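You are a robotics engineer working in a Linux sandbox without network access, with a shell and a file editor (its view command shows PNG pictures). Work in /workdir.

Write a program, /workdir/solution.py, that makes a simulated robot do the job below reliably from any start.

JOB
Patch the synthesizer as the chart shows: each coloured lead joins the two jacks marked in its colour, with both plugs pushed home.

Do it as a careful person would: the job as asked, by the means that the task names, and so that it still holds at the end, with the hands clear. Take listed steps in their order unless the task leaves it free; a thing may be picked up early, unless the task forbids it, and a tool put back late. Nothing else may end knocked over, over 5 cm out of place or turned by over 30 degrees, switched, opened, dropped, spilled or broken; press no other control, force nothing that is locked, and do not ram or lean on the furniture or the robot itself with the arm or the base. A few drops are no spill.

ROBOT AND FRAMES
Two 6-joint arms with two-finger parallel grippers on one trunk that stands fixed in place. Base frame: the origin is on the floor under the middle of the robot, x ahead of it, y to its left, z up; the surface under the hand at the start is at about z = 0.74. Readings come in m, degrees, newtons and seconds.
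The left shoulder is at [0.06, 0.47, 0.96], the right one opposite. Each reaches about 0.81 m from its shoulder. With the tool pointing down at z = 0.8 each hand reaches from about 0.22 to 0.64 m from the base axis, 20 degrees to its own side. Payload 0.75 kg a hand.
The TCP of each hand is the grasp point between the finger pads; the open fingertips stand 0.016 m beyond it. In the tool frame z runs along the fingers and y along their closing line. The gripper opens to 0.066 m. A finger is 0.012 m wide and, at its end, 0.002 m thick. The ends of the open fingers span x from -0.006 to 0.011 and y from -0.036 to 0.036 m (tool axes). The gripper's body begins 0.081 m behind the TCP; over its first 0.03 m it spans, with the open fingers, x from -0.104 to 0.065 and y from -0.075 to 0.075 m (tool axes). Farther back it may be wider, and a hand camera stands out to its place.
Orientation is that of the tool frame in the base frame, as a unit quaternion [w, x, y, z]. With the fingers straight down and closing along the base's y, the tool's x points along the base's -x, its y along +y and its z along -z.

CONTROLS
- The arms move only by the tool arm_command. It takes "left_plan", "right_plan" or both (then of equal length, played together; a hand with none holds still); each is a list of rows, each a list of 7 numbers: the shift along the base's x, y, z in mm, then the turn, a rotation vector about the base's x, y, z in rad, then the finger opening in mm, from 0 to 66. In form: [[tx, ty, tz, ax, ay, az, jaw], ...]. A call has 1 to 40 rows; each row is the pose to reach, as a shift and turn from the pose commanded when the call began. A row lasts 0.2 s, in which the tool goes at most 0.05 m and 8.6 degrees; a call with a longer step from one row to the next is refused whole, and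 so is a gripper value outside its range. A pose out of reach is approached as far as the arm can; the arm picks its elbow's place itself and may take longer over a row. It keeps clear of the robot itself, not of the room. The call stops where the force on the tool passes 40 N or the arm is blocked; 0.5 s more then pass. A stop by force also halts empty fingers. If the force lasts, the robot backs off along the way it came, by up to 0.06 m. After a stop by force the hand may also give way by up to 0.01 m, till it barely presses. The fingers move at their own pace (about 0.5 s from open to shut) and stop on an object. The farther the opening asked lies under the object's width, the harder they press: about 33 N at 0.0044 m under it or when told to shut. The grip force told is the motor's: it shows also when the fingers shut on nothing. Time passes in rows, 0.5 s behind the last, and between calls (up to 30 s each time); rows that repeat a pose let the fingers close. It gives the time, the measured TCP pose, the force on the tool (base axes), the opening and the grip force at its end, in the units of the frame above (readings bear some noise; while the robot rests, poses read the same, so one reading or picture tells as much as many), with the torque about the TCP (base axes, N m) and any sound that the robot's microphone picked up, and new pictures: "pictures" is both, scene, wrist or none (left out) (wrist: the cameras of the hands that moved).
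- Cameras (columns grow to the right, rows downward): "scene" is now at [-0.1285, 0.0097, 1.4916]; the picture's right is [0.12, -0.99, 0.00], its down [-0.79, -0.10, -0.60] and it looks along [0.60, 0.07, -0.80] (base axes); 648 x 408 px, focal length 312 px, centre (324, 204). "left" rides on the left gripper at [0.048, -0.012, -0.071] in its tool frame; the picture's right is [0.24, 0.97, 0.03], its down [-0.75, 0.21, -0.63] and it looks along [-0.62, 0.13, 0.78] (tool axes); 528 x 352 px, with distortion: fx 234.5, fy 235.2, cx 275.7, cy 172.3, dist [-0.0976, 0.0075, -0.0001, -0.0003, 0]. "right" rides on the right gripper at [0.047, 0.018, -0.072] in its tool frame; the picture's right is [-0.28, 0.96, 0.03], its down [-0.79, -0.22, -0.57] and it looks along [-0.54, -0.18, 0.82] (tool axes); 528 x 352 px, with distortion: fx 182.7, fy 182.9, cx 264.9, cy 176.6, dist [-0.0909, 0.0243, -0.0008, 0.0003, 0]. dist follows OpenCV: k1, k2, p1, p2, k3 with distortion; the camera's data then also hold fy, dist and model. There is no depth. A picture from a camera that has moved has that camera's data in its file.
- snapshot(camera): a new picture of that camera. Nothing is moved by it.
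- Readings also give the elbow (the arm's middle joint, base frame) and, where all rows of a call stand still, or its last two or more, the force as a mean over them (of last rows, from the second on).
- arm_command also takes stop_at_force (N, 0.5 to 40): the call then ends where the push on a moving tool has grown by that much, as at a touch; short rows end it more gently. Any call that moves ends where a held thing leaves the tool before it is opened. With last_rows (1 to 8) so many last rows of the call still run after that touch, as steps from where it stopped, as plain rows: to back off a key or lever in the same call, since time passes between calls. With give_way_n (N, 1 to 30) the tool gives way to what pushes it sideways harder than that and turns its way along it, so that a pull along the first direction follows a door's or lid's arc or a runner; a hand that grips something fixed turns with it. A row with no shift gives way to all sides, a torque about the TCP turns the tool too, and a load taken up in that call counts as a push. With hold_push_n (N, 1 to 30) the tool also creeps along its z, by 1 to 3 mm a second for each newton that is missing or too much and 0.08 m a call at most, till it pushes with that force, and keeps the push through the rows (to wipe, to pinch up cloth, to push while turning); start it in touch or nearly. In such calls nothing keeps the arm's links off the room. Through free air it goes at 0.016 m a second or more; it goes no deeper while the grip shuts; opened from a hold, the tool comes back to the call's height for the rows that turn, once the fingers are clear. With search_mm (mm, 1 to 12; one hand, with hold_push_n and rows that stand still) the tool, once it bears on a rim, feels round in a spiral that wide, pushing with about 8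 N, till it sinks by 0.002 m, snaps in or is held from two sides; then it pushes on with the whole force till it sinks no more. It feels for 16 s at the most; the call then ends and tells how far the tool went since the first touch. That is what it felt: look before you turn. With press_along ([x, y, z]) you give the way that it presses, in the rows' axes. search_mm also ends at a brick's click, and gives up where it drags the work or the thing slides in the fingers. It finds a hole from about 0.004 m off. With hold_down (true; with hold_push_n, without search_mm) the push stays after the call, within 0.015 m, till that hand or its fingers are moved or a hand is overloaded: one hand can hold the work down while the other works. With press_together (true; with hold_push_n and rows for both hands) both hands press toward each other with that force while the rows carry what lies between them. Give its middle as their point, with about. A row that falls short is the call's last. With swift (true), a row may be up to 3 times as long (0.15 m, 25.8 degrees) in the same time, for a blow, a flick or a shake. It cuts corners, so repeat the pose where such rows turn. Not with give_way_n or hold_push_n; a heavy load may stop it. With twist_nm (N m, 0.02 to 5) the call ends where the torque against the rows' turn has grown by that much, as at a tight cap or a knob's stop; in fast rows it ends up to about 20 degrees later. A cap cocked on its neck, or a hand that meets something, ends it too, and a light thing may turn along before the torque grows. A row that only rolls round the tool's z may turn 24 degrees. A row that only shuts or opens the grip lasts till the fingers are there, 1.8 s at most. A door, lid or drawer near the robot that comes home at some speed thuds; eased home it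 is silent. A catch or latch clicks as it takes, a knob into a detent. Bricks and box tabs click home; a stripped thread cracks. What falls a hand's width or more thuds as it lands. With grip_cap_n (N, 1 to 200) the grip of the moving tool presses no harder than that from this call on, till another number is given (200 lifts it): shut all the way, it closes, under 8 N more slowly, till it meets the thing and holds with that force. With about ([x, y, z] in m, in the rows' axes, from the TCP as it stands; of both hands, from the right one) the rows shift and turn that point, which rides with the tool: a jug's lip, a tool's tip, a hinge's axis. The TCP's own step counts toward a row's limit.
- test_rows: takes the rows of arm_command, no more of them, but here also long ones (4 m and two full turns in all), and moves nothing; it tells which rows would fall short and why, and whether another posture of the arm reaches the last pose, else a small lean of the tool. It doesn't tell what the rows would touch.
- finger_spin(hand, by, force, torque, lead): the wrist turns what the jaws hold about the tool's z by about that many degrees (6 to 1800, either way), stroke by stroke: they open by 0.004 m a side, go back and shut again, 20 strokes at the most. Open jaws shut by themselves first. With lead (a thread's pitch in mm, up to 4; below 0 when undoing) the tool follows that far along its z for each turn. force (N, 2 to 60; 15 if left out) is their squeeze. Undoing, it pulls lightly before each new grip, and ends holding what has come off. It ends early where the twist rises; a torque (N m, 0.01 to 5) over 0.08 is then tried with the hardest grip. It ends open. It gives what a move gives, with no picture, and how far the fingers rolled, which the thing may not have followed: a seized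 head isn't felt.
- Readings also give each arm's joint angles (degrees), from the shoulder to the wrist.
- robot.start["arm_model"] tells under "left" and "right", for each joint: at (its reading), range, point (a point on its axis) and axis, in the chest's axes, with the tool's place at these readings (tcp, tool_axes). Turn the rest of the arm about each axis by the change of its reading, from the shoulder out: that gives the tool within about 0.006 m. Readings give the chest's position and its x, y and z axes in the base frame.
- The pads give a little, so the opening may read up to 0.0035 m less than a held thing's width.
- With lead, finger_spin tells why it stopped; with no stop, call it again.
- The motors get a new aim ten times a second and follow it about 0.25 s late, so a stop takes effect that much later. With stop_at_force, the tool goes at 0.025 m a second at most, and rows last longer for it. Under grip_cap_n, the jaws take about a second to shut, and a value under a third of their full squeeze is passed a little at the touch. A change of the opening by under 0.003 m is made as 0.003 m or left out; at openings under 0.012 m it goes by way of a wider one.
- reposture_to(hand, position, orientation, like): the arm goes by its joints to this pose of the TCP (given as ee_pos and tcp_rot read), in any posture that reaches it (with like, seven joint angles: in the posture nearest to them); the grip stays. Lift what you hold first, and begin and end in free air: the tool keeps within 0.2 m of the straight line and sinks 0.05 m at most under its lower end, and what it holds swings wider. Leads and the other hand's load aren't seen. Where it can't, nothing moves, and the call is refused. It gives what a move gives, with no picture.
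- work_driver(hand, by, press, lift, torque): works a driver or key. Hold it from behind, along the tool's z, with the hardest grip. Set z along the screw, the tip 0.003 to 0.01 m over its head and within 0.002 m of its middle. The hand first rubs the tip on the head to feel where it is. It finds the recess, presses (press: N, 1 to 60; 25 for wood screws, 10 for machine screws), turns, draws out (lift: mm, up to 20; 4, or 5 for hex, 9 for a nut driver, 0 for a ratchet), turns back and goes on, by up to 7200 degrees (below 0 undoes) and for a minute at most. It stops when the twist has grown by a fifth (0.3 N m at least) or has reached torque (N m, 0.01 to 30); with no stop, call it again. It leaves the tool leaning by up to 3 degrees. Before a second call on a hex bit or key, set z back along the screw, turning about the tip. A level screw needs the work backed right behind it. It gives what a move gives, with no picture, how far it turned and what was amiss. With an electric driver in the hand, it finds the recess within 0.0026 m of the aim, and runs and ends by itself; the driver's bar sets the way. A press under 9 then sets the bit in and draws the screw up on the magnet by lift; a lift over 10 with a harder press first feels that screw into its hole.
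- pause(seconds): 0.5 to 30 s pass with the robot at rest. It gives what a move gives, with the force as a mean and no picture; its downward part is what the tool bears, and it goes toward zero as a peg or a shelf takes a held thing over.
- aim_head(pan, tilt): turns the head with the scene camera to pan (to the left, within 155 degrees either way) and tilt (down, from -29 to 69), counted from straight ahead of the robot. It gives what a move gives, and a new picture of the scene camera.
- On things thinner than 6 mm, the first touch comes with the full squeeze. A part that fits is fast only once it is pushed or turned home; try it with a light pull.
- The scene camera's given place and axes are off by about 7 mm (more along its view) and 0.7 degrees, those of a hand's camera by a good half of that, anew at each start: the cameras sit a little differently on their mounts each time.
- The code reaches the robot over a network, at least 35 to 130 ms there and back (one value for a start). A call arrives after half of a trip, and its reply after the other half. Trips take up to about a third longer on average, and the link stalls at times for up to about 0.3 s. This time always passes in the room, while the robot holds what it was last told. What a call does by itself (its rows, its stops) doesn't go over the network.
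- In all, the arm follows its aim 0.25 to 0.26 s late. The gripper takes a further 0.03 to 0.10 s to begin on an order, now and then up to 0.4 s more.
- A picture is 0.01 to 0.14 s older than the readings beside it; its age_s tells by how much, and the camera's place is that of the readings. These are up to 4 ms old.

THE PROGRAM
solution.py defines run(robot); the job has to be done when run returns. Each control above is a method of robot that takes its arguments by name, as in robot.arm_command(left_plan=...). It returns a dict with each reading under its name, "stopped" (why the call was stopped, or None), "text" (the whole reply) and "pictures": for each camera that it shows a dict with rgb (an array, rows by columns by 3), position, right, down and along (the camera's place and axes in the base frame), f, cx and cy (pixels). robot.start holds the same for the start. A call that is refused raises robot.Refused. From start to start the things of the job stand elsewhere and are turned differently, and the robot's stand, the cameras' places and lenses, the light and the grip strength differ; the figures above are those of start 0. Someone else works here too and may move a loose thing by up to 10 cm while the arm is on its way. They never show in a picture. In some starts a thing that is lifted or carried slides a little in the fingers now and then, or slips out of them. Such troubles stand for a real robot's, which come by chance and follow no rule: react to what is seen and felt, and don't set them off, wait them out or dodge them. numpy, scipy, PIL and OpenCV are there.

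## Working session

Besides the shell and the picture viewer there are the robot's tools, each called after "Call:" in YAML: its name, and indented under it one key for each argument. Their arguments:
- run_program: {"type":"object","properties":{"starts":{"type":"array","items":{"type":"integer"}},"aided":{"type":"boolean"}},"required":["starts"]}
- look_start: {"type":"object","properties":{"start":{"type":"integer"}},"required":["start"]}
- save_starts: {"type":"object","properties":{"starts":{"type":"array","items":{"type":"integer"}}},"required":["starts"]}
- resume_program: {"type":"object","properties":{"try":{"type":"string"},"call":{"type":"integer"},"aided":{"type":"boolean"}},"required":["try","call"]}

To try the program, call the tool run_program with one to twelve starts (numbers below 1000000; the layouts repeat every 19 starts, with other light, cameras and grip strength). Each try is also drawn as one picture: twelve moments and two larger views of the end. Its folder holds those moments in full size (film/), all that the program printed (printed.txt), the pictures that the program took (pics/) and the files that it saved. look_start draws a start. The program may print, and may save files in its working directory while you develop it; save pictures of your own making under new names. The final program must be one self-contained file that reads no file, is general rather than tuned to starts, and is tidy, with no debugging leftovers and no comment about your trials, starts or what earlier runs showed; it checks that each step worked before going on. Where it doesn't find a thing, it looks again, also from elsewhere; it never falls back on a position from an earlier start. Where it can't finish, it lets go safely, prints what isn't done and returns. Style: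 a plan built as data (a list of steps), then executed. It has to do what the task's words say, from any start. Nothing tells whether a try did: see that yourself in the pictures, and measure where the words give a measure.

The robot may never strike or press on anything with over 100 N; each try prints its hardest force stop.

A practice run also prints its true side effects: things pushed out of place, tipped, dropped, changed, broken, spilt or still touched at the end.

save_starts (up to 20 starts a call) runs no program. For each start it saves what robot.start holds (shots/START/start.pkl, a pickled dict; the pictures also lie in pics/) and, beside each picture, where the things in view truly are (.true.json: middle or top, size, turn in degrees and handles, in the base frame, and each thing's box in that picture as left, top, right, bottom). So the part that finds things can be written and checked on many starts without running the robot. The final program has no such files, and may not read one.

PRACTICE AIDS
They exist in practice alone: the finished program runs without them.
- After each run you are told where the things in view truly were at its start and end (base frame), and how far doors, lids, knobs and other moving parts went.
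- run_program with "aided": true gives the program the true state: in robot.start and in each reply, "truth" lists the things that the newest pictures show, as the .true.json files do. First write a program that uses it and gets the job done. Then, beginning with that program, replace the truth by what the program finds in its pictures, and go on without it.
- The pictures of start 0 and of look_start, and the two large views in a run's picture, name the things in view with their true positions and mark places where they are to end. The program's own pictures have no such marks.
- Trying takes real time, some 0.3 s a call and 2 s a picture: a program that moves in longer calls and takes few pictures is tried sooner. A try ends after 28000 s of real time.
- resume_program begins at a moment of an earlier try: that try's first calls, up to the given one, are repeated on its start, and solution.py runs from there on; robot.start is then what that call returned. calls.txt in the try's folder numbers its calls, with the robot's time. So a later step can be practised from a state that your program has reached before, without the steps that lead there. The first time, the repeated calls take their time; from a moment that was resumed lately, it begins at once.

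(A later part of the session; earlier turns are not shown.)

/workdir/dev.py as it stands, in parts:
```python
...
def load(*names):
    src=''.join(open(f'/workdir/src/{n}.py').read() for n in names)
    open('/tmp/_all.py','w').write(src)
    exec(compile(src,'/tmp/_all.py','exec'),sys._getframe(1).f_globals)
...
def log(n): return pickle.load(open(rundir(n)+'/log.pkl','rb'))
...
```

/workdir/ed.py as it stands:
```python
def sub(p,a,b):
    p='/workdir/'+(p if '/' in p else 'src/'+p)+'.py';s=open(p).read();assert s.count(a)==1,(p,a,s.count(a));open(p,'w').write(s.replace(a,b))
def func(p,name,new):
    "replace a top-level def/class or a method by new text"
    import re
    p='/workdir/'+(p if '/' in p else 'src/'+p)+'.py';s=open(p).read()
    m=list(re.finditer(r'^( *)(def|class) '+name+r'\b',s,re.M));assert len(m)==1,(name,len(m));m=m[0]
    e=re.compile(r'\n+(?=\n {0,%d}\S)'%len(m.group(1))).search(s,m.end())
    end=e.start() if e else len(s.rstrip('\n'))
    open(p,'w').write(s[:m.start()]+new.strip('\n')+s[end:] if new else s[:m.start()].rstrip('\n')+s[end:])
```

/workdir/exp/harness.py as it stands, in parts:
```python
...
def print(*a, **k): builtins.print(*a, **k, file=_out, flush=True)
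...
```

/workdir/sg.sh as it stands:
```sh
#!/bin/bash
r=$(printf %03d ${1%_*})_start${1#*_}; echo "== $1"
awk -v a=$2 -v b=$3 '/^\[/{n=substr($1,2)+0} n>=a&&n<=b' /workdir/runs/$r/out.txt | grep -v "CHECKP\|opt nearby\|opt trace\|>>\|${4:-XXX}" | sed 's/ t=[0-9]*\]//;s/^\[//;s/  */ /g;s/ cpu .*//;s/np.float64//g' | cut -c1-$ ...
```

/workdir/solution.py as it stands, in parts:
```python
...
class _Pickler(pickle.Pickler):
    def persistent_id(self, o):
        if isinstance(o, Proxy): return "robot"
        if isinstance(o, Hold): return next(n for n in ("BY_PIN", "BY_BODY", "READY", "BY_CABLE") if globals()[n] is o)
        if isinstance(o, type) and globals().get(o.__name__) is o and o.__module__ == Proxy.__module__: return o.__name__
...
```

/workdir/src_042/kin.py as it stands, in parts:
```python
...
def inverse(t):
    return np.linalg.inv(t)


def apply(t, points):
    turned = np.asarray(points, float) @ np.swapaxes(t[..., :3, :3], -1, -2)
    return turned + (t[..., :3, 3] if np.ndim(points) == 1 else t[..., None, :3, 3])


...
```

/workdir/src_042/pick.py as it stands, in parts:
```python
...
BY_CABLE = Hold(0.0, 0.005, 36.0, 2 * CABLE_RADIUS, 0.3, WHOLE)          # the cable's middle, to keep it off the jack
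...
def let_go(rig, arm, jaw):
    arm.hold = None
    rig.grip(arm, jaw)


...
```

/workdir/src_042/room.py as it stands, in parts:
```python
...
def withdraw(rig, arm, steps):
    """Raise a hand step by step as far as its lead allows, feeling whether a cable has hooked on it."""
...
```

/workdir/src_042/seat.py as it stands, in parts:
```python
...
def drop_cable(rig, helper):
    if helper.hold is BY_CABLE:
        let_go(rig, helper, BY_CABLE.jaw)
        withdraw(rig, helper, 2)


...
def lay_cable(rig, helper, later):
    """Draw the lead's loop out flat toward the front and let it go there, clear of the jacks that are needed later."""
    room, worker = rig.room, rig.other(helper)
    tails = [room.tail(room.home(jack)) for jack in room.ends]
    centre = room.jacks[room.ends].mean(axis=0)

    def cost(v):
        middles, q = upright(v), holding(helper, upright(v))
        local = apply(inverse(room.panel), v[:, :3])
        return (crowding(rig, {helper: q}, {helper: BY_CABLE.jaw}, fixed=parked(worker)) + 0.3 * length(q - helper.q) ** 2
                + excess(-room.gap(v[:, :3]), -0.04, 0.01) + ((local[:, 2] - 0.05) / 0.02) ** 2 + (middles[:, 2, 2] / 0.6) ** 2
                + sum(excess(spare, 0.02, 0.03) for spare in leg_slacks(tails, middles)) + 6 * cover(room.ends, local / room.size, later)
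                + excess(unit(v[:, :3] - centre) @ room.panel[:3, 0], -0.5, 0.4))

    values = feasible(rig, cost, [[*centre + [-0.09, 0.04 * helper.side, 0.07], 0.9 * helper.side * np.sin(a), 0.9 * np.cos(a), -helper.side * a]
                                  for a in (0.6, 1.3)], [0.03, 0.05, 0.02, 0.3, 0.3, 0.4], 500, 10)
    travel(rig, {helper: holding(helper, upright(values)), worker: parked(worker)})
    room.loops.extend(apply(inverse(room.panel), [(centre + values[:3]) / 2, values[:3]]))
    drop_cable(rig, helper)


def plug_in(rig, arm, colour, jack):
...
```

```bash
cd /workdir && cat src/hand.py
```

```text
# ---------------------------------------------------------------------------------------------- from hand to hand

PIN_SLANT = 1.25
PIVOT = -0.008 * UP    # the point about which a plug turns between the fingertips
BLOOM = 1.02           # so much larger a plug looks between the dark fingers


def upright(values):
    """Plug poses from place, lean about x and y, and the heading of the hand that holds it."""
    return pose(turn(values[..., 3:6] * LEVEL) @ leaning(values[..., 5], 0), values[..., :3])


def rolled(plug, angle):
    return plug @ pose(about(Z, -angle))


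def dangling(arm, place):
    """A plug that hangs straight down, for an arm that comes to it from its shoulder."""
    return pose(leaning(bearing(place - arm.kin.shoulder), 0), place)


def holding(arm, plug):
    """Joint angles that bring the held plug to a pose."""
    return arm.kin.solve(plug @ inverse(arm.held))


def droop(room, plug):
    """How plainly the cable leaves a plug away from the hand on its x side, from -1 to 1."""
    pull = -UP if room.anchor is None else unit(unit((room.jacks[room.anchor] - plug[..., :3, 3]) * LEVEL) * 0.5 - UP)
    return -dot(pull, plug[..., :3, 0])


def ill_hung(room, catcher, plugs):
    """The cost of a lead's end hanging other than just clear of the loops, where it might fall off the table or is hard to catch."""
    ends = hanging(plugs, room.size)[:, -2]
    local = apply(inverse(room.panel), ends)
    return (excess(-local[:, 0], 0.04, 0.04) + excess(-ends[:, 0], -0.38, 0.04) + ((local[:, 2] - 0.17) / 0.025) ** 2
            + excess(length(ends - catcher.kin.shoulder), 0.69, 0.03))


def spare_cable(room, plug):
    return slack(room.tail(plug), room.tail(room.home(room.anchor)))


def meeting_place(room, side):
    return [0.4, 0.1 * side, 1.23] if room.anchor is None else room.jacks[room.anchor] + [-0.14, 0, 0.18]


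def ill_placed(room, catcher, plugs):
    """The cost of places for the hands to meet at a plug."""
    if room.anchor is None:
        return ill_hung(room, catcher, plugs)
    return excess(spare_cable(room, plugs), 0.06, 0.03) + (length(plugs[:, :3, 3] - meeting_place(room, 0)) / 0.08) ** 2


def see_plug(rig, arm, colour, shots, guesses, spread, slack, part=WHOLE):
    """Add a new shot to the earlier ones, and fit the plug to them all, from one guess after another until it is plain."""
    shots.insert(0, rig.shot(arm, colour, part))
    guesses, most, best = np.reshape(guesses, (-1, 4, 4)), 0.44 - 0.05 * min(rig.retries, 3), None
    for guess in guesses:
        plug, scores = find_plug(shots, guess, spread, slack)
        oddness = 0.15 * length(guess[:3, 2] - guesses[0, :3, 2]) + excess(length(apply(inverse(guess), plug[:3, 3]) / spread[2:]), 1.5, 4.5)
        score = scores[0] + 0.2 * max(scores[1:], default=0) - oddness * (len(guesses) > 1)
        if score > most:
            most, best = score + 0.02, plug
        if score > 0.7:
            break
    if best is None:
        raise Trouble("the %s hand does not see the %s plug" % (arm.hand, colour))
    return best


def plan_take(rig, arm, plug, hold, slant):
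    """How an arm best takes a plug that is in the air: the plug's pose rolled to suit, and the slant."""
    def cost(v):
        near, far = (arm.kin.solve(grasp(rolled(plug, v[:, 0]), hold, v[:, 1], short)) for short in (0, 0.05))
        return (crowding(rig, {arm: near}, {arm: hold.jaw}) + arm.kin.strain(far) + ((v[:, 1] - slant) / hold.freedom) ** 2
                + 0.3 * length(far - arm.q) + (v[:, 0] / 0.3) ** 2)

    roll, slant = feasible(rig, cost, [0, slant], [0.6, 0.7 * hold.freedom], 200, 5)
    return rolled(plug, roll), slant


def side_view(rig, arm, plug, hold, slant, short, fixed=None, aside=0.6):
    """Joint angles from which an arm sees a plug from another side than it will take it from."""
    shares = np.array([-1, -0.75, -0.5, 0.5, 0.75, 1])
    postures = arm.kin.solve(grasp(rolled(plug, shares * aside), hold, slant, short))
    costs = crowding(rig, {arm: postures}, wary=0.01, fixed=fixed) - 2.4 * np.abs(shares) - rig.retries * DICE.random(6)
    if costs.min() > UNBEARABLE:
        raise Trouble("there is no room for the %s hand to look" % arm.hand)
    return postures[np.argmin(costs)]


def take(rig, arm, hold, slant, plug):
    rig.go(arm, grasp(plug, hold, slant, 0.015), grasp(plug, hold, slant), speed=0.04)
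    close_on(rig, arm, hold, plug, plug[:3, 0], 0.00058 + 0.00015 * rig.retries if hold is READY else 1.0)


def plan_meeting(rig, giver, hold, slant):
    """Where a hand takes a plug over: the plug's pose as the giver holds it, as the taker will, and the slant."""
    room, taker = rig.room, rig.other(giver)

    def cost(v):
        given = upright(v)
        taken = rolled(given, v[:, 6] - v[:, 5])
        postures = {giver: holding(giver, given), taker: taker.kin.solve(grasp(taken, hold, v[:, 7]))}
        total = (crowding(rig, postures, {giver: 1000 * giver.hold.width + 10, taker: hold.jaw})
                 + sum(taker.kin.strain(taker.kin.solve(grasp(taken, hold, v[:, 7], short))) for short in (-0.012, 0.06))
                 + giver.kin.strain(holding(giver, given @ pose(position=[0.04, 0, 0]))) + ((v[:, 7] - slant) / hold.freedom) ** 2
                 + excess(-droop(room, given), -0.1, 0.1) + excess(np.cos(v[:, 6] - v[:, 5]), -0.3, 0.15))
        if hold is READY:
            total += (excess(-droop(room, taken), -0.15, 0.1) + excess(-np.cos(v[:, 6] - v[:, 5]), 0.8, 0.2)
                      + length(v[:, 3:5] if room.anchor is None else (v[:, 3:5] - [0.16 * taker.side, 0.37]) / 0.15) ** 2)
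        return total + ill_placed(room, giver if hold is READY else taker, given)

    place = meeting_place(room, taker.side)
    leans = [(0, 0.2)] if hold is READY else [(0, 0.3), (0, 1.2), (0.8 * giver.side, 0.5)]
    values = feasible(rig, cost, [[*place, *lean, -giver.side * a, giver.side * (2.1 - a), slant] for lean in leans for a in (0.6, 1.4)],
                      [0.05, 0.06, 0.03, 0.2, 0.2, 0.4, 0.4, hold.freedom], 800, 14)
    return upright(values), rolled(upright(values), values[6] - values[5]), values[7]


def see_own(rig, arm, colour, guess, spread):
    """The pose in the tool's frame of a plug between the fingers, or None. A white one takes on any colour there."""
    view = rig.look(arm).at(arm.mount)
    if colour == "white":
        core = sample(view.rgb, view.project(apply(guess, np.outer(np.linspace(-0.034, -0.002, 10), UP)))).astype(np.float32)
        view.rgb = view.rgb * (110 / arm.tint.gain / (1 + core[np.argsort(core.sum(axis=1))[5:]].mean(axis=0)))
    plug, scores = find_plug([Shot(view, arm.tint, colour, rig.room.size * BLOOM, OWN, KNOWN)], guess, spread)
    return plug if scores[0] > 0.25 else None


def see_held(rig, arm, colour, doubt=0.002):
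    """Where a hand sees its own plug, which is unsure by `doubt` along the plug, and how far it has slid (None: not seen)."""
    held = see_own(rig, arm, colour, centred(arm.held, arm.hold), [0.002, 0.015, 0.002, 0.001, doubt])
    if held is None:
        return arm.held, None
    sight, change = unit(held[:3, 3] - arm.mount[:3, 3]), apply(held, PIVOT) - apply(arm.held, PIVOT)
    weights = held[:3, :3] * [1, 1, 0.002 / doubt]
    back = dot(sight @ weights, change @ weights) / (1.5 + length(sight @ weights) ** 2)
    return shifted(held, -sight * back), abs(np.cross(sight, change)[1])


def see_slant(rig, arm, colour, doubt):
    """A hand's own camera cannot tell how its plug slants, but the other hand's can."""
    guess = arm.tool @ arm.held
    plug, scores = find_plug([rig.shot(rig.other(arm), colour, FRONT_ONLY)], guess, [doubt, 0.003, 0.003, 0.003, 0.003])
    if scores[0] > 0.45:
        arm.held = arm.held @ pose(about(Y, np.arcsin(dot(plug[:3, 2], guess[:3, 0]))), PIVOT) @ pose(position=-PIVOT)
    arm.held, slid = see_held(rig, arm, colour, 0.025 * doubt)
    station = apply(inverse(arm.held), UP * READY.depth)[2]
    if not ((slid is not None or scores[0] > 0.45) and 0.1 < arm.held[0, 2] < 0.68 and abs(station - READY.station) < 0.007):
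        arm.hold = ASKEW


def show_plug(rig, arm, colour):
    """Hold a plug that may have turned in the fingers before the other hand's camera."""
    helper = rig.other(arm)
    beside = pose(position=[-0.01, -0.04 * np.sign(helper.mount[1, 3]) * bool(helper.hold), 0])

    def postures(v):
        tool = grasp(rolled(upright(v), v[..., 6] - v[..., 5]), BY_PIN, v[..., 7], 0.055) @ beside
        return {arm: holding(arm, upright(v)), helper: helper.kin.solve(tool)}

    def cost(v):
        return (crowding(rig, postures(v), wary=0.01) + (np.cos(v[:, 6] - v[:, 5]) / 0.3 + 1) ** 2
                + ((v[:, 7] - PIN_SLANT) / 0.3) ** 2 + 5 * dot(v[:, 3:5], v[:, 3:5]) + 0.5 * ill_placed(rig.room, helper, upright(v)))

    helper.jaw = 0.0 if helper.hold else WIDE
    travel(rig, postures(feasible(rig, cost, [*meeting_place(rig.room, 0), 0, 0, -arm.side, arm.side, PIN_SLANT],
                                  [0.05, 0.06, 0.03, 0.2, 0.2, 0.4, 0.4, 0.2], 600, 12)), 0.15)
    see_slant(rig, arm, colour, 0.25)


def hand_over(rig, giver, colour, hold, slant):
    """Pass the plug that one hand holds to the other hand. That hand looks until two of its views agree."""
    taker, pivot = rig.other(giver), UP * giver.hold.station
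    if rig.retries % 3 == 2:
        giver.held = giver.gripped    # it may wrongly have been seen as turned
    given, taken, slant = plan_meeting(rig, giver, hold, slant)
    taker.jaw, shots, offering = hold.jaw + 16, [], holding(giver, given)
    travel(rig, {giver: offering, taker: side_view(rig, taker, taken, hold, slant, 0.07, offering)}, 0.15)
    rig.call("pause", seconds=0.5)
    guesses = given @ pose(about(Y, np.array([0, 0.4, -0.4, 0.8, -0.8, 1.2, -1.2, 1.6, -1.6])), pivot) @ pose(position=-pivot)
    plug = see_plug(rig, taker, colour, shots, guesses, [0.2, 0.07, 0.007, 0.007, 0.007], 0.0005, giver.hold.part)
    if dot(plug[:3, 2], given[:3, 2]) < np.cos(0.35):
        giver.held = centred(inverse(giver.tool) @ plug, giver.hold)
        raise Trouble("the %s plug has turned in the %s hand" % (colour, giver.hand))
    plug, slant = plan_take(rig, taker, pose(frame(plug[:3, 2], taken[:3, 0]), plug[:3, 3]), hold, slant)
    taker.jaw = hold.jaw
    for look in range(3):
        if look == 1:
            rig.move({taker: [side_view(rig, taker, plug, hold, slant, 0.03, aside=0.35)]}, 0.06)
        else:
            rig.go(taker, *grasp(plug, hold, slant, np.array([0.05, 0.025])[bool(look):]))
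        before, plug = plug, see_plug(rig, taker, colour, shots, plug, [0.1, 0.1, 0.004, 0.004, 0.004], 0.0005, giver.hold.part)
        del shots[1:]
        if length(plug[:3, 2] - before[:3, 2]) < 0.1 and length(plug[:3, 3] - before[:3, 3]) < 0.007:
            break
    take(rig, taker, hold, slant, plug)
    let_go(rig, giver, 1000 * giver.hold.width + 10)
    rig.go(giver, shifted(giver.tool, given[:3, 0] * 0.025))
    giver.jaw = WIDE if hold is READY else giver.jaw
    rig.go(giver, shifted(giver.tool, given[:3, 0] * 0.015))
    if hold is READY:
        see_slant(rig, taker, colour, 0.08)


def watch_swing(rig, arm, colour, plug):
    """A dangling plug's pose amid its swing, and how far it swings toward the hand and away."""
    seen, phases = [], []
    for _ in range(4):
        phases.append(rig.call("pause", seconds=0.65)["time"] * np.sqrt(9.81 / CABLE_LENGTH))
        seen.append(see_plug(rig, arm, colour, [], plug, [0.04, 0.06, 0.008, 0.008, 0.002], 0.001))
    terms = np.vstack([vector(1, np.cos(phases), np.sin(phases)), 0.1 * np.eye(3)[1:]])
    waves = np.linalg.lstsq(terms, np.vstack([apply(inverse(plug), np.array(seen)[:, :3, 3]), np.zeros((2, 3))]))[0]
    return pose(frame(np.mean(seen, axis=0)[:3, 2], plug[:3, 0]), apply(plug, waves[0])), length(waves[1:, 0])


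def hang_anew(rig, worker):
    """Let the lead dangle in another place."""
    helper = rig.other(worker)

    def cost(v):
        return (crowding(rig, {worker: holding(worker, upright(v))}, wary=0.02, fixed=parked(helper))
                + ill_hung(rig.room, helper, upright(v)) + excess(-droop(rig.room, upright(v)), -0.15, 0.1) + 4 * dot(v[:, 3:5], v[:, 3:5]))

    values = feasible(rig, cost, [*meeting_place(rig.room, 0), 0, 0.2, -0.8 * worker.side], [0.03, 0.04, 0.03, 0.2, 0.2, 0.4])
    travel(rig, {worker: holding(worker, upright(values)), helper: parked(helper)}, 0.15)


def catch_other_end(rig, worker, colour):
    """While the working hand holds one plug up, the other hand takes the dangling one by its pin."""
    helper, shots = rig.other(worker), []
    if rig.retries or ill_hung(rig.room, helper, (worker.tool @ worker.held)[None]) > 6:
        hang_anew(rig, worker)
    plug, slant = plan_take(rig, helper, dangling(helper, hanging(worker.tool @ worker.held, rig.room.size)[-2]), BY_PIN, PIN_SLANT)
    helper.jaw = WIDE
    travel(rig, {helper: side_view(rig, helper, shifted(plug, UP * 0.035), BY_PIN, 1.1, 0.08)})
    crooks = pose(turn(0.6 * np.vstack([np.zeros(3), heading(np.arange(6))])), -UP * 0.05) @ pose(position=UP * 0.05)
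    plug = see_plug(rig, helper, colour, shots, plug @ crooks, [0.15, 0.15, 0.025, 0.025, 0.015], 0.004)
    for short in (0.05, 0.025):
        plug, slant = plan_take(rig, helper, plug, BY_PIN, PIN_SLANT)
        travel(rig, {helper: helper.kin.solve(grasp(plug, BY_PIN, slant, short))}, 0.1)
        plug = see_plug(rig, helper, colour, shots, plug, [0.15, 0.15, 0.008, 0.008, 0.006], 0.004)
    for _ in range(6):
        plug, swing = watch_swing(rig, helper, colour, plug)
        if swing < 0.004:
            break
    helper.jaw = BY_PIN.jaw
    take(rig, helper, BY_PIN, slant, shifted(plug, plug[:3, 0] * 0.0015))


def take_cable(rig, worker, colour):
    """While the working hand draws the cable out from the first plug, the other hand takes its middle."""
    room, helper = rig.room, rig.other(worker)
    foot = room.tail(room.home(room.anchor))[:3, 3]

    def middles(v):
        chord = room.tail(upright(v))[..., :3, 3] - foot
        return pose(frame(-chord, -heading(v[..., 6])), foot + 0.44 * chord + UP * 0.025)

    def cost(v):
        near, far = (helper.kin.solve(grasp(middles(v), BY_CABLE, v[:, 7], short)) for short in (-0.02, 0.07))
        return (crowding(rig, {worker: holding(worker, upright(v)), helper: near}, {helper: BY_CABLE.jaw}, 0.03)
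                + arm_crowding(room, helper, far, WIDE, 0.02) + excess(np.abs(near[:, 3::2]), 2.0, 0.3).sum(axis=1)
                + excess(spare_cable(room, upright(v)), 0.03, 0.01) + excess(-droop(room, upright(v)), -0.3, 0.15)
                + dot(v[:, 3:5], v[:, 3:5]) + ((v[:, 7] - PIN_SLANT) / BY_CABLE.freedom) ** 2 + ((v[:, 2] - foot[2] - 0.17) / 0.03) ** 2)

    values = feasible(rig, cost, [*(foot + [-0.12, 0.08 * worker.side, 0.17]), 0, 0.4, -0.8 * worker.side, 0.8 * worker.side, PIN_SLANT],
                      [0.05, 0.06, 0.03, 0.2, 0.2, 0.4, 0.4, 0.2], 600, 12)
    helper.jaw, middle, offering = WIDE, middles(values), holding(worker, upright(values))
    travel(rig, {worker: offering, helper: side_view(rig, helper, middle, BY_CABLE, values[7], 0.08, offering)}, 0.15)
    shot = rig.shot(helper, colour)
    points, plain = trace_cable(shot, apply(middle, np.outer(np.linspace(-0.025, 0.025, 11), UP)),
                                unit(np.cross(middle[:3, 2], middle[:3, 3] - shot.view.eye)))
    travel(rig, {helper: helper.kin.solve(grasp(middle, BY_CABLE, values[7], 0.07))}, 0.1)
    points, again = trace_cable(rig.shot(helper, colour), points, unit(points - shot.view.eye))
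    if min(plain, again) < 0.33:
        raise Trouble("the %s hand does not see the %s cable" % (helper.hand, colour))
    middle, slant = plan_take(rig, helper, pose(frame(points[-1] - points[0], middle[:3, 0]), points[5]), BY_CABLE, PIN_SLANT)
    helper.jaw = BY_CABLE.jaw
    rig.go(helper, grasp(middle, BY_CABLE, slant, 0.035), grasp(middle, BY_CABLE, slant))
    close_on(rig, helper, BY_CABLE, middle, middle[:3, 0])
```

```bash
cd /workdir && sed -i 's/"READY", "BY_CABLE") if/"READY", "ASKEW", "BY_CABLE") if/' exp/harness.py; ./sg.sh 43_87 579 597; ./sg.sh 43_90 605 620;  ./sg.sh 43_92 784 799; python - <<'E'
import pickle
for s,n in ((87,588),(90,614),(92,793)):
    L=pickle.load(open('/workdir/runs/043_start%d/log.pkl'%s,'rb'))
    e=[l for l in L if l[0]==n][0]; print(e[1],{k:(len(v) if isinstance(v,list) else v) for k,v in e[2].items()},e[3]['stopped'],e[3]['right_force'],e[3]['right_moment'],e[3]['right_joint angles'], [l for l in L if l[0]==n-1][0][3]['right_joint angles'])
E
```

```text
== 43_87
579 mv withdraw l 317 74 896 e 1.6 -0.4 -0.3 F 1 -1 -4 o 23.4
579 LAY_CABLE right
579 opt lay_cable 4.2 0.31 -0.04 0.86 -0.98 -0.70 2.14
579 opt travel 0.4
580 mv follow r 339 -37 906 e 0.6 -0.5 -0.7 F 1 -1 -0 o 1.3 l 364 117 930 e 0.1 -1.0 1.7 F 4 -5 -2 o 23.4
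581 mv follow r 347 -25 908 e 1.4 -0.5 0.9 F 3 2 -1 o 1.3 l 416 203 982 e 0.7 0.1 -0.7 F 4 -2 -3 o 23.4
582 mv follow r 347 -18 910 e -0.1 -0.2 -0.3 F 1 -0 -1 o 1.3 l 427 239 1006 e 1.1 0.5 0.1 F -0 -1 -4 o 23.4
583 mv follow r 302 -32 871 e -1.4 0.4 -0.5 F -0 1 3 o 1.3 l 369 420 1122 e -1.1 -0.3 1.8 F 2 -2 -2 o 23.4
584 grip r 36.0 36.4 F -1 -3 1
585 mv withdraw r 301 -37 896 e -0.5 -0.8 -0.7 F 1 2 -4 o 36.4
586 mv withdraw r 300 -38 923 e -1.0 0.4 -1.1 F 1 2 -5 o 36.4
587 PICK_UP teal left
Trouble: a move was stopped: stopped in row 6 (right hand): the force on the tool passed its limit at 40 N (the readings are from after the stop); the commanded pose is n
588 RECOVER
590 mv withdraw r 334 -69 978 e 6.7 2.2 11.2 F -5 -7 -1 o 36.4
591 mv withdraw r 349 -65 1017 e 6.3 1.6 13.0 F -7 -7 -3 o 36.4
592 PICK_UP teal left
593 mv follow l 371 420 1122 e 0.9 -0.0 2.0 F -2 2 -3 o 23.4 r 370 -420 1122 e 0.3 -0.2 2.3 F 6 1 3 o 36.4
594 rings track_panel 13
594 opt view_spot -0.1 -0.17 0.06 -1.00 0.11
595 mv follow l 506 325 858 e -1.1 -0.8 1.6 F -8 2 1 o 66.0
596 opt view_spot 0.5 0.27 -0.05 -0.58 0.10
597 mv follow l 495 279 843 e 0.1 0.2 1.5 F -6 4 0 o 66.0
== 43_90
605 mv withdraw l 432 58 906 e -0.6 0.2 -0.2 F 0 -0 -5 o 23.4
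605 LAY_CABLE right
605 opt lay_cable 4.5 0.41 -0.05 0.87 -1.08 -0.24 1.76
605 opt travel 0.3
606 mv follow r 456 -41 928 e -0.7 1.3 1.4 F -10 -7 1 o 1.8 l 450 116 980 e 1.1 -0.3 0.8 F 7 -8 0 o 23.4
607 mv follow r 459 -31 936 e -0.4 2.4 0.0 F 0 -0 1 o 1.8 l 453 165 1016 e -0.6 -0.5 1.8 F 7 -7 1 o 23.4
608 mv follow r 457 -26 943 e -0.3 0.7 -1.1 F 1 -0 0 o 1.8 l 452 218 1042 e 1.1 0.7 2.2 F 6 -5 2 o 23.4
609 mv follow r 412 -48 876 e 0.0 0.0 1.2 F 1 1 2 o 1.8 l 371 420 1123 e 0.6 0.2 3.3 F 2 -2 -3 o 23.4
610 grip r 36.0 35.6 F 0 -1 2
611 mv withdraw r 413 -51 901 e 1.4 0.0 -1.6 F 1 2 -4 o 35.6
612 mv withdraw r 414 -54 927 e 0.8 -0.1 -1.8 F 1 1 -6 o 36.0
613 PICK_UP teal left
Trouble: a move was stopped: stopped in row 5 (right hand): the force on the tool passed its limit at 40 N (the readings are from after the stop); the commanded pose is n
614 RECOVER
616 mv withdraw r 419 -80 962 e -3.0 8.5 -2.6 F -7 1 -19 o 36.7
617 mv withdraw r 435 -84 990 e 8.8 -4.5 0.9 F 0 2 -4 o 36.0
618 PICK_UP teal left
619 mv follow l 372 421 1117 e 2.0 0.5 -3.0 F 1 0 5 o 23.4 r 369 -420 1120 e -1.4 0.4 0.4 F 5 1 4 o 36.0
620 rings track_panel 14
620 opt view_spot 5.2 -0.09 -0.37 -1.98 0.11
== 43_92
784 mv withdraw l 417 64 890 e -0.4 -0.4 0.7 F 7 -8 -3 o 22.7
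784 LAY_CABLE right
784 opt lay_cable 1.6 0.35 -0.04 0.84 -1.08 -0.89 1.99
784 opt travel 0.6
785 mv follow r 403 -36 900 e 0.2 0.3 0.6 F -6 -6 -0 o 2.0 l 422 152 906 e -0.9 0.8 1.2 F 7 -6 -1 o 22.7
786 mv follow r 399 -28 910 e -0.5 0.3 1.1 F -6 -6 1 o 2.0 l 423 203 925 e -0.5 0.2 1.6 F 7 -6 -2 o 22.7
787 mv follow r 395 -22 922 e 0.4 -0.4 -1.0 F -6 -8 -0 o 2.0 l 416 278 962 e -0.4 -0.3 2.0 F 7 -6 0 o 22.7
788 mv follow r 352 -38 847 e 1.1 -0.2 0.5 F 2 1 3 o 2.0 l 371 420 1119 e 1.0 0.4 -0.7 F -0 -0 -4 o 22.7
789 grip r 36.0 36.0 F 2 2 2
790 mv withdraw r 346 -39 873 e 0.9 1.2 0.5 F 2 1 -5 o 36.0
791 mv withdraw r 342 -41 900 e 0.0 -0.8 -0.7 F 1 1 -4 o 36.0
792 PICK_UP green left
Trouble: a move was stopped: stopped in row 7 (right hand): the force on the tool passed its limit at 40 N (the readings are from after the stop); the commanded pose is n
793 RECOVER
795 mv withdraw r 393 -97 974 e 5.2 1.2 13.4 F -6 -8 -1 o 36.0
796 mv withdraw r 411 -87 1011 e 6.6 1.8 13.2 F -7 -7 -4 o 36.0
797 PICK_UP green left
798 mv follow l 369 420 1123 e -1.1 0.3 2.7 F 4 1 2 o 22.7 r 369 -420 1121 e -1.4 0.5 1.2 F 6 1 4 o 36.0
799 rings track_panel 13
799 opt view_spot 0.2 -0.25 0.07 -0.58 0.11Traceback (most recent call last):
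  File "<stdin>", line 4, in <module>
KeyError: 'right_joint angles'
```

```bash
cd /workdir && cat > fs.py <<'E'
import pickle,sys,numpy as np
np.set_printoptions(precision=2,suppress=True,linewidth=200)
for spec in sys.argv[1:]:
    r,n=spec.split(':');n=int(n);r,s=r.split('_')
    L={l[0]:l for l in pickle.load(open('/workdir/runs/%03d_start%s/log.pkl'%(int(r),s),'rb'))}
    while not L[n][3].get('stopped'): n+=1
    e=L[n];m=n-1
    while 'right_joint angles' not in L[m][3]: m-=1
    h='right' if 'right' in e[3]['stopped'] else 'left'
    print(spec,e[3]['stopped'][:40],e[3]['stopped'][150:400],'F',e[3][h+'_force'],e[3][h+'_moment']);print(' before',L[m][3][h+'_joint angles'],L[m][3][h+'_ee_pos'],'\n after',e[3][h+'_joint angles'],e[3][h+'_ee_pos'],'elbow',e[3][h+'_elbow'],e[3].get('heard'))
    print(np.array(e[2][h+'_plan'])[:8:2],len(e[2][h+'_plan']))
E
python fs.py 43_87:588 43_90:614 43_92:793 43_81:706; python vw.py 3 1 43_87:587 43_90:613 43_92:792
```

```text
43_87:588 stopped in row 6 (right hand): the force asured one F [-2.7, -2.5, -3.5] [0.11, 0.02, -0.05]
 before [61.4, 27.5, 0.0, 78.3, -1.3, 68.8, -67.9] [0.3023, -0.0334, 0.9181] 
 after [57.0, 22.3, 0.0, 83.3, -0.2, 68.8, -55.6] [0.3204, -0.0701, 0.9352] elbow [0.152, -0.328, 1.2149] None
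[[   6.52  -12.03    2.22   -0.      0.01   -0.06   36.  ]
 [  40.07  -52.41   31.89    0.03    0.     -0.27   36.  ]
 [  66.49  -96.2    59.55    0.07   -0.     -0.49   36.  ]
 [  85.88 -142.46   85.07    0.11   -0.01   -0.71   36.  ]] 20
43_90:614 stopped in row 5 (right hand): the force asured one F [-5.0, -2.5, -4.4] [0.2, -0.03, -0.01]
 before [47.0, 36.7, 0.0, 60.5, 8.9, 74.3, -55.0] [0.4166, -0.044, 0.9321] 
 after [44.1, 31.3, 0.0, 67.9, 9.3, 73.4, -46.8] [0.4183, -0.0795, 0.9422] elbow [0.2081, -0.3261, 1.186] None
[[   4.93  -14.94    3.81   -0.01    0.01   -0.05   36.  ]
 [  23.58  -67.75   42.24    0.01    0.01   -0.26   36.  ]
 [  32.82 -122.38   76.33    0.04    0.01   -0.47   36.  ]
 [  32.9  -177.    105.75    0.06    0.01   -0.68   36.  ]] 17
43_92:793 stopped in row 7 (right hand): the force asured one F [-3.1, -1.7, -3.0] [0.05, 0.13, -0.05]
 before [60.1, 27.3, 0.0, 83.0, -9.7, 59.4, -57.1] [0.3384, -0.0432, 0.9008] 
 after [50.9, 19.3, 0.0, 88.3, -4.3, 61.8, -44.7] [0.3718, -0.1071, 0.9373] elbow [0.1581, -0.3499, 1.2239] None
[[   9.22  -17.13    0.8    -0.      0.02   -0.07   36.  ]
 [  34.97  -55.18   29.92    0.05    0.04   -0.27   36.  ]
 [  54.99  -95.86   57.63    0.1     0.06   -0.47   36.  ]
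 [  68.96 -138.25   83.78    0.16    0.08   -0.67   36.  ]] 21
43_81:706 stopped in row 5 (right hand): the force asured one F [-5.2, -5.1, -2.6] [0.13, -0.03, -0.06]
 before [53.1, 40.0, 0.0, 61.8, 5.9, 92.6, -46.1] [0.3331, -0.0717, 0.8973] 
 after [48.5, 33.0, 0.0, 69.8, 6.5, 88.7, -38.7] [0.3525, -0.1061, 0.9179] elbow [0.2008, -0.3099, 1.179] None
[[   8.04  -12.25    1.8    -0.01   -0.01   -0.05   36.  ]
 [  38.59  -56.53   42.9     0.03   -0.07   -0.26   36.  ]
 [  59.64 -105.39   80.24    0.06   -0.13   -0.47   36.  ]
 [  70.96 -156.65  113.43    0.09   -0.19   -0.68   36.  ]] 17
```

View /workdir/v/a.png

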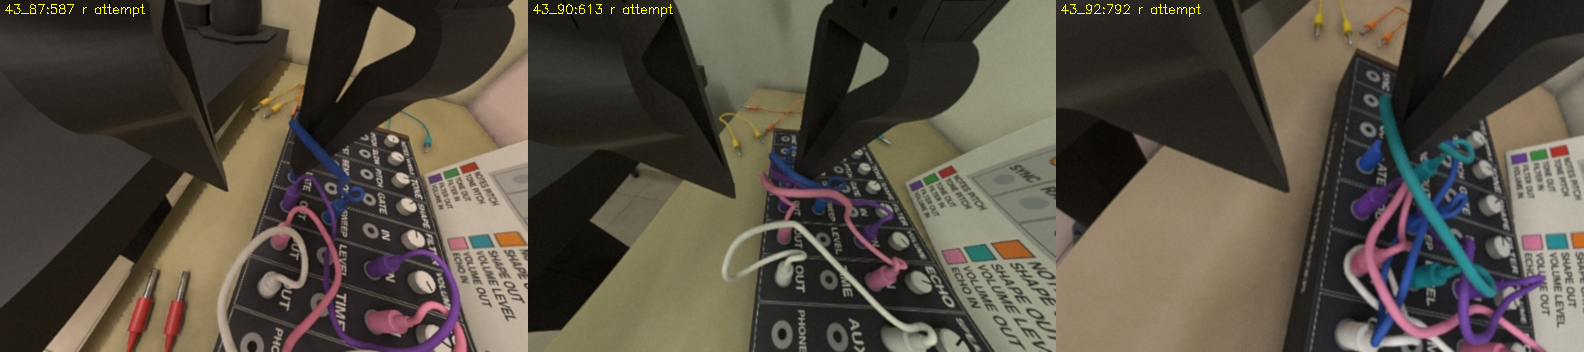

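```bash
cd /workdir && cat > e1.py <<'E'
from ed import *
sub('seat','''    room.loops.extend(apply(inverse(room.panel), [(centre + values[:3]) / 2, values[:3]]))
    drop_cable(rig, helper)
''','''    room.loops.extend(apply(inverse(room.panel), [(centre + values[:3]) / 2, values[:3]]))
    let_go(rig, helper, BY_CABLE.jaw)
    withdraw(rig, helper, 4)    # the loop may spring up round a finger
''')
E
python e1.py; ./sg.sh 43_89 96 140 "mv travel\|opt travel"; python vw.py 3 1 43_89:104-127 
```

```text
== 43_89
96 mv pick_up l 416 403 776 e -0.0 -0.4 1.1 F -2 -1 2 o 43.9
97 fit pick_up 0.35 d -0.3 -0.6 -0.0 tilt -0.6 -0.7
98 mv pick_up l 416 404 775 e -0.1 0.7 0.8 F -6 1 2 o 16.0
99 mv pick_up l 416 403 762 e -0.3 0.4 1.5 F -2 1 3 o 16.0
100 grip l 0 2.0 F -1 1 4
100 closed held -19.0 -0.0 10.4 phi 85.8
101 mv pick_up l 417 405 805 e -0.7 0.7 -1.8 F -2 0 -4 o 2.0
102 mv lift_lead l 414 405 1150 e -0.6 -0.8 0.9 F -0 -1 -5 o 2.0
102 HAND_OVER left white
102 opt plan_meeting 4.4 0.34 -0.11 1.22 0.40 0.34 -1.47 0.49 0.41
103 mv follow l 335 -89 1212 e 0.0 0.1 -1.0 F -8 11 -8 o 2.0 r 314 -179 1234 e -0.6 -0.9 2.7 F 2 1 -2 o 43.9
105 fit see_plug 0.46 d -2.3 -2.4 0.8 tilt -2.8 -2.8
105 fit see_plug 0.48 d 5.0 -3.0 0.7 tilt -21.8 -0.0
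105 fit see_plug 0.42 d -9.4 -2.4 3.3 tilt 17.4 -4.7
105 fit see_plug 0.47 d 12.3 -3.6 3.2 tilt -37.6 3.2
105 fit see_plug 0.06 d 8.5 -12.2 -0.2 tilt -12.4 0.7
105 fit see_plug 0.04 d -7.0 1.0 -14.9 tilt 6.2 0.9
105 fit see_plug 0.08 d 1.1 -10.9 -4.2 tilt 2.2 -2.0
105 fit see_plug 0.03 d 4.1 -12.0 -14.6 tilt -2.9 -2.5
105 fit see_plug 0.09 d -7.9 -9.7 -5.6 tilt 20.6 -4.0
105 opt plan_take 1.4 0.18 0.41
106 mv hand_over r 328 -134 1246 e -0.2 0.6 -0.6 F -6 -7 -9 o 27.9
107 fit see_plug 0.54 0.44 d -1.4 1.0 0.3 tilt 0.0 0.6
108 mv take r 348 -117 1245 e 1.1 0.1 0.6 F -8 -7 -10 o 27.9
109 grip r 0 11.7 F -4 -3 -0
109 closed held 9.4 0.0 24.2 phi 23.4
110 grip l 16.0 15.9 F 1 -0 2
111 mv hand_over l 335 -68 1221 e 0.2 -0.5 -1.8 F 10 -13 7 o 15.9
112 mv hand_over l 335 -57 1226 e 0.5 -2.4 -1.7 F 8 -11 5 o 65.8
113 fit see_slant 0.25 d -1.1 -4.0 -2.4 tilt 4.1 0.0
114 fit see_own 0.51 d -0.9 0.3 1.0 tilt -0.0 0.7
114 held see_slant 9.2 0.4 25.0 lat 0.7 slid 0.1 0.51
114 slant held 9.2 0.4 25.0 phi 23.4 0.25
114 CATCH_OTHER_END right white
114 opt plan_take 1.7 -0.21 1.32
115 mv follow l 318 -91 963 e -0.0 1.5 0.6 F 0 -0 2 o 65.8
116 fit see_plug 0.20 d -53.0 -76.2 7.8 tilt -10.6 -2.9
116 fit see_plug 0.27 d 17.6 -57.5 -19.6 tilt 8.0 11.7
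116 fit see_plug 0.31 d 59.4 -65.9 9.8 tilt 1.8 -2.9
116 fit see_plug 0.13 d 14.6 52.2 -6.3 tilt -10.5 -8.2
116 fit see_plug 0.13 d 33.2 30.8 -2.8 tilt -3.6 0.3
116 fit see_plug 0.23 d -27.8 -92.8 -9.8 tilt -7.9 -6.4
116 fit see_plug 0.17 d 6.8 -66.7 25.6 tilt 11.5 11.3
Trouble: the left hand does not see the white plug
116 RECOVER
116 CATCH_OTHER_END right white
116 HANG_ANEW right
116 opt hang_anew 4.0 0.43 -0.16 1.21 -0.11 -0.33 1.45
117 mv follow r 418 -161 1240 e 0.4 0.6 0.3 F -5 -4 -1 o 11.7 l 370 420 1123 e 0.4 -0.4 3.5 F 5 -2 4 o 65.8
117 opt plan_take 2.5 0.21 1.29
118 mv follow l 290 -120 961 e -0.5 -0.7 -0.4 F -1 13 2 o 65.8
119 fit see_plug 0.31 d 45.8 22.7 5.3 tilt -5.9 -7.7
119 fit see_plug 0.33 d 47.3 49.2 -14.0 tilt 18.9 -8.0
119 fit see_plug 0.26 d 11.7 30.5 11.5 tilt -3.0 -6.8
119 fit see_plug 0.30 d 4.7 28.0 25.3 tilt -9.0 -8.4
119 fit see_plug 0.28 d 32.3 -3.1 30.7 tilt -13.3 0.6
119 fit see_plug 0.33 d 60.5 14.9 5.1 tilt -1.5 -2.0
119 fit see_plug 0.33 d 58.8 51.5 -17.1 tilt 7.7 19.4
Trouble: the left hand does not see the white plug
119 RECOVER
119 CATCH_OTHER_END right white
119 HANG_ANEW right
119 opt hang_anew 4.0 0.37 -0.07 1.26 0.78 0.48 0.38
120 mv follow r 376 -94 1276 e -0.4 -0.7 -1.7 F -4 -2 -7 o 11.8 l 370 420 1122 e -0.2 -0.3 2.2 F 5 -2 4 o 65.8
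120 opt plan_take 1.8 -0.22 1.37
121 mv follow l 336 -79 982 e 1.3 -0.2 -0.2 F -3 6 3 o 65.8
122 fit see_plug 0.29 d 77.7 61.9 28.5 tilt 6.1 22.1
122 fit see_plug 0.24 d 13.0 -60.1 -8.2 tilt -0.6 2.1
122 fit see_plug 0.30 d 46.2 -51.6 -39.4 tilt 5.0 4.5
122 fit see_plug 0.13 d 13.3 48.2 -6.0 tilt -5.1 -17.7
122 fit see_plug 0.15 d 28.9 35.8 1.0 tilt -10.1 -2.0
122 fit see_plug 0.29 d 91.9 55.0 6.5 tilt 7.4 6.5
122 fit see_plug 0.16 d -23.2 -34.2 -5.6 tilt 7.5 5.1
Trouble: the left hand does not see the white plug
122 RECOVER
122 CATCH_OTHER_END right white
122 HANG_ANEW right
122 opt hang_anew 3.3 0.37 -0.02 1.24 0.79 0.17 0.08
123 mv follow r 374 -43 1254 e -0.6 0.7 -1.4 F 6 5 4 o 11.8 l 369 420 1121 e -0.6 0.1 1.3 F 5 -2 4 o 65.8
123 opt plan_take 1.5 -0.24 1.23
124 mv follow l 318 -34 965 e -0.6 -0.8 1.2 F 1 -2 4 o 65.8
125 fit see_plug 0.14 d 53.6 34.6 11.0 tilt -7.3 4.4
125 fit see_plug 0.24 d 41.5 -52.2 -22.8 tilt 1.3 -3.6
125 fit see_plug 0.31 d 11.4 -59.8 -18.0 tilt 28.7 -7.6
125 fit see_plug 0.09 d 19.4 32.6 20.4 tilt -13.8 -1.2
125 fit see_plug 0.29 d 51.9 11.2 48.3 tilt -4.0 -7.2
125 fit see_plug 0.29 d 88.6 15.3 -7.5 tilt -5.1 2.2
125 fit see_plug 0.18 d -28.4 -33.9 -4.3 tilt 5.5 5.8
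Trouble: the left hand does not see the white plug
125 RECOVER
125 CATCH_OTHER_END right white
125 HANG_ANEW right
125 opt hang_anew 4.9 0.34 -0.08 1.23 0.46 0.41 0.59
126 mv follow r 347 -94 1254 e 2.0 0.8 -2.1 F 1 2 2 o 11.7 l 371 419 1121 e 1.0 -0.6 0.8 F 1 -1 -4 o 65.8
126 opt plan_take 2.4 -0.24 1.35
127 mv follow l 406 -47 970 e -3.2 -0.0 1.0 F -10 9 1 o 65.8
128 fit see_plug 0.30 d 68.5 16.3 -14.4 tilt 3.8 10.1
128 fit see_plug 0.22 d 16.9 -11.0 -4.5 tilt -14.4 3.2
128 fit see_plug 0.20 d 11.7 -9.3 -7.9 tilt -9.7 22.4
128 fit see_plug 0.34 d 46.0 9.3 21.8 tilt -2.8 14.4
128 fit see_plug 0.27 d 67.1 -8.3 -4.8 tilt 14.2 -14.7
128 fit see_plug 0.19 d 11.3 -61.9 -22.3 tilt 11.9 -13.1
128 fit see_plug 0.15 d 26.0 -30.9 5.2 tilt 3.7 -5.4
Trouble: the left hand does not see the white plug
128 RECOVER
128 PLUG_IN right white 22
129 rings track_panel 23
130 mv follow r 416 -17 949 e 1.7 -1.6 3.1 F 0 0 3 o 11.7 l 370 421 1121 e 0.2 0.5 1.1 F 5 -1 5 o 65.8
131 mv take_aim r 414 -16 897 e -0.3 0.3 1.5 F 1 1 4 o 11.7
132 fit see_own 0.49 d -3.3 1.7 -1.8 tilt 0.0 -1.4
132 held firm 5.7 1.7 24.4 lat -1.4 slid 3.4 0.49
132 aim held 9.2 0.4 25.0 phi 23.4 fix 0.0 0.0 0.0 tip 0.2 0.4 41.6
133 mv plug_in r 414 -16 897 e -0.6 -0.0 1.0 F -5 -6 1 o 11.7
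134 mv withdraw r 411 -20 923 e 1.0 0.7 -1.1 F 2 2 -3 o 11.7
135 mv withdraw r 407 -25 948 e 0.7 0.5 -1.8 F -1 1 -5 o 11.7
136 mv withdraw r 404 -30 975 e 0.5 0.1 -0.9 F -0 -1 -4 o 11.7
136 SHOW_PLUG right white
136 opt show_plug 1.1 0.41 -0.08 1.23 0.37 -0.10 1.08 -0.79 1.28
137 mv follow r 412 -94 1258 e 0.8 0.5 -0.7 F -7 -5 -10 o 11.7 l 372 -41 1240 e -0.6 -0.1 -0.4 F -1 4 -2 o 65.8
138 fit see_slant 0.19 d -10.7 -1.8 0.4 tilt -17.9 0.0
139 fit see_own 0.76 d 2.3 -1.1 19.4 tilt -0.0 0.2
139 held see_slant 19.1 -1.1 41.7 lat 0.2 slid 13.8 0.76
139 slant held 19.1 -1.1 41.7 phi 23.4 0.19
Trouble: the white plug does not find its jack
139 RECOVER
 File "solution.py", line 2404, in main
 carry_out(rig, step)
 File "solution.py", line 2234, in carry_out
 action, *arguments = advance(rig, step, worker, jacks, failures)
 File "solution.py", line 2393, in advance
 checkpoint((rig, PLAN)); return _advance(rig, step, *a)
 File "solution.py", line 2280, in checkpoint
 File "solution.py", line 2278, in _dumps
 b = io.BytesIO(); _Pickler(b).dump(o); return zlib.compress(b.getvalue(), 1)
 File "solution.py", line 2273, in persistent_id
 if isinstance(o, Hold): return next(n for n in ("BY_PIN", "BY_BODY", "READY", "BY_CABLE") if globals()[n] is o)
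StopIteration
```

View /workdir/v/a.png

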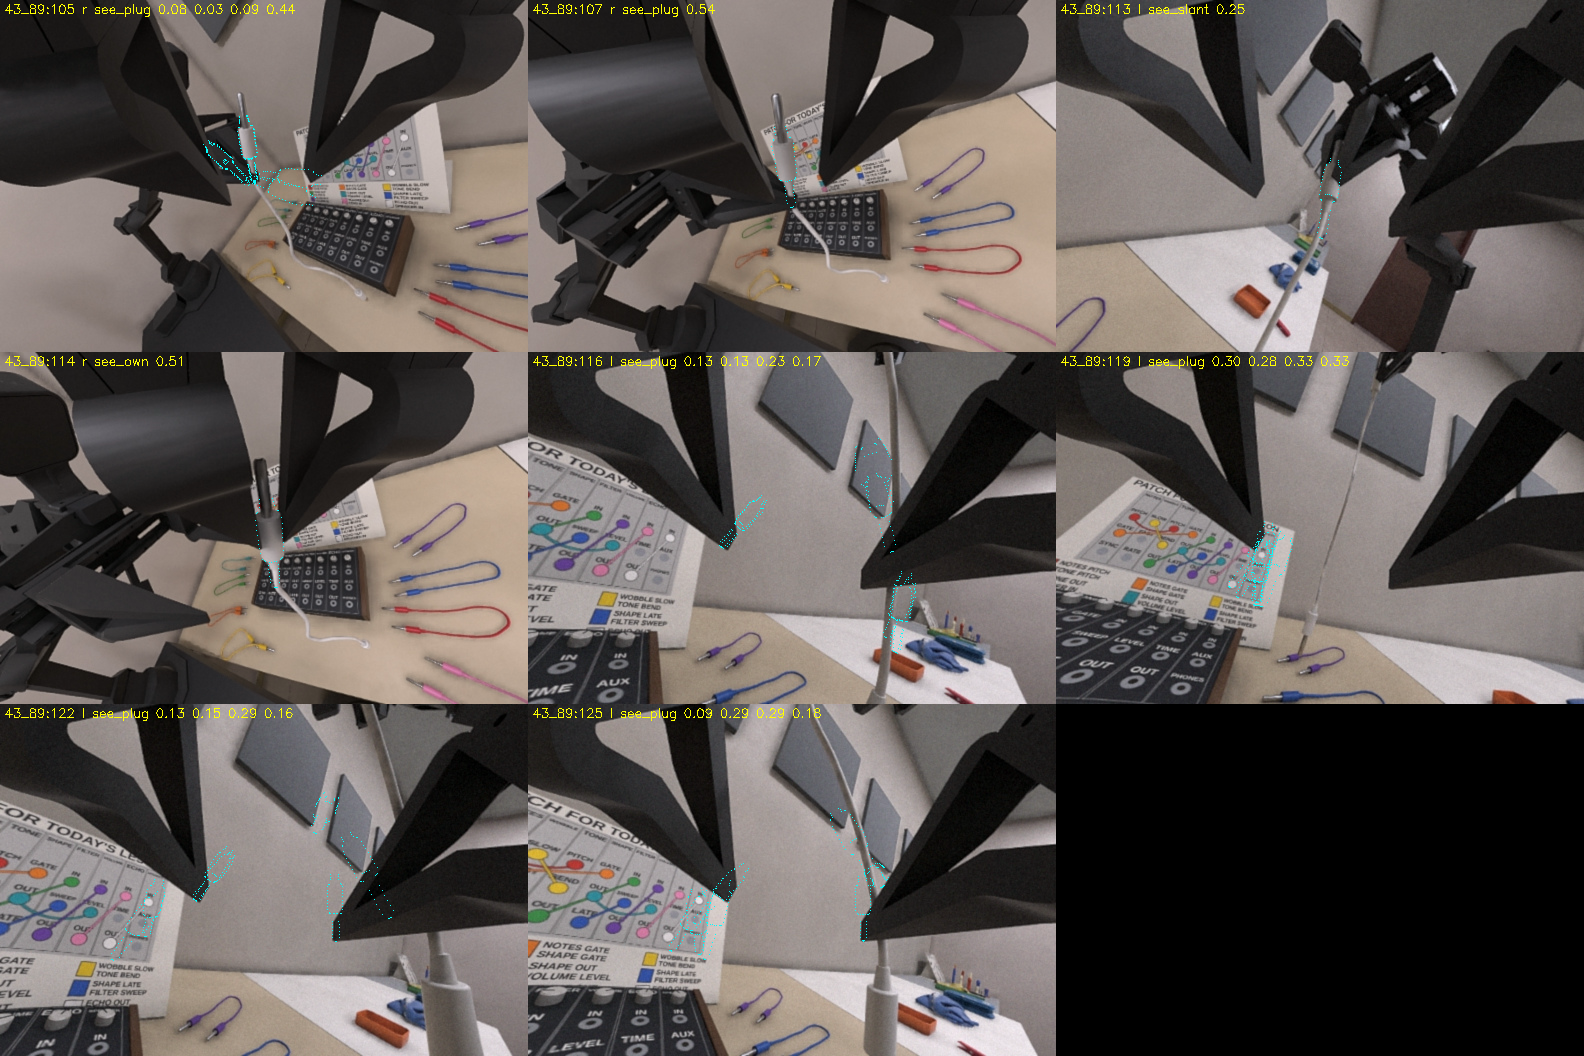

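```bash
cd /workdir && ./sg.sh 43_89 74 96 "mv \|opt travel\|opt view\|fit fit"; python vw.py 4 0.75 43_89:76-97 43_82:93,102 43_92:93,95
```

```text
== 43_89
74 PICK_UP white right
76 rings track_panel 24
80 loose []
84 loose []
88 loose []
92 loose [('418 385 751', (0.59)), ('385 360 748', (0.41))]
92 opt plan_picks 1.4 1.50 -0.00 0.00 0.00 0.00
92 opt plan_picks 86.8 0.73 0.02 -0.12 -0.01 0.00
92 opt plan_picks 87.2 0.74 -0.11 0.01 -0.01 0.00
92 chosen 8.2 left 418 385 751 entry 0 16.0
95 fit pick_up 0.34 d -0.2 0.1 0.1 tilt -0.8 -0.3
```

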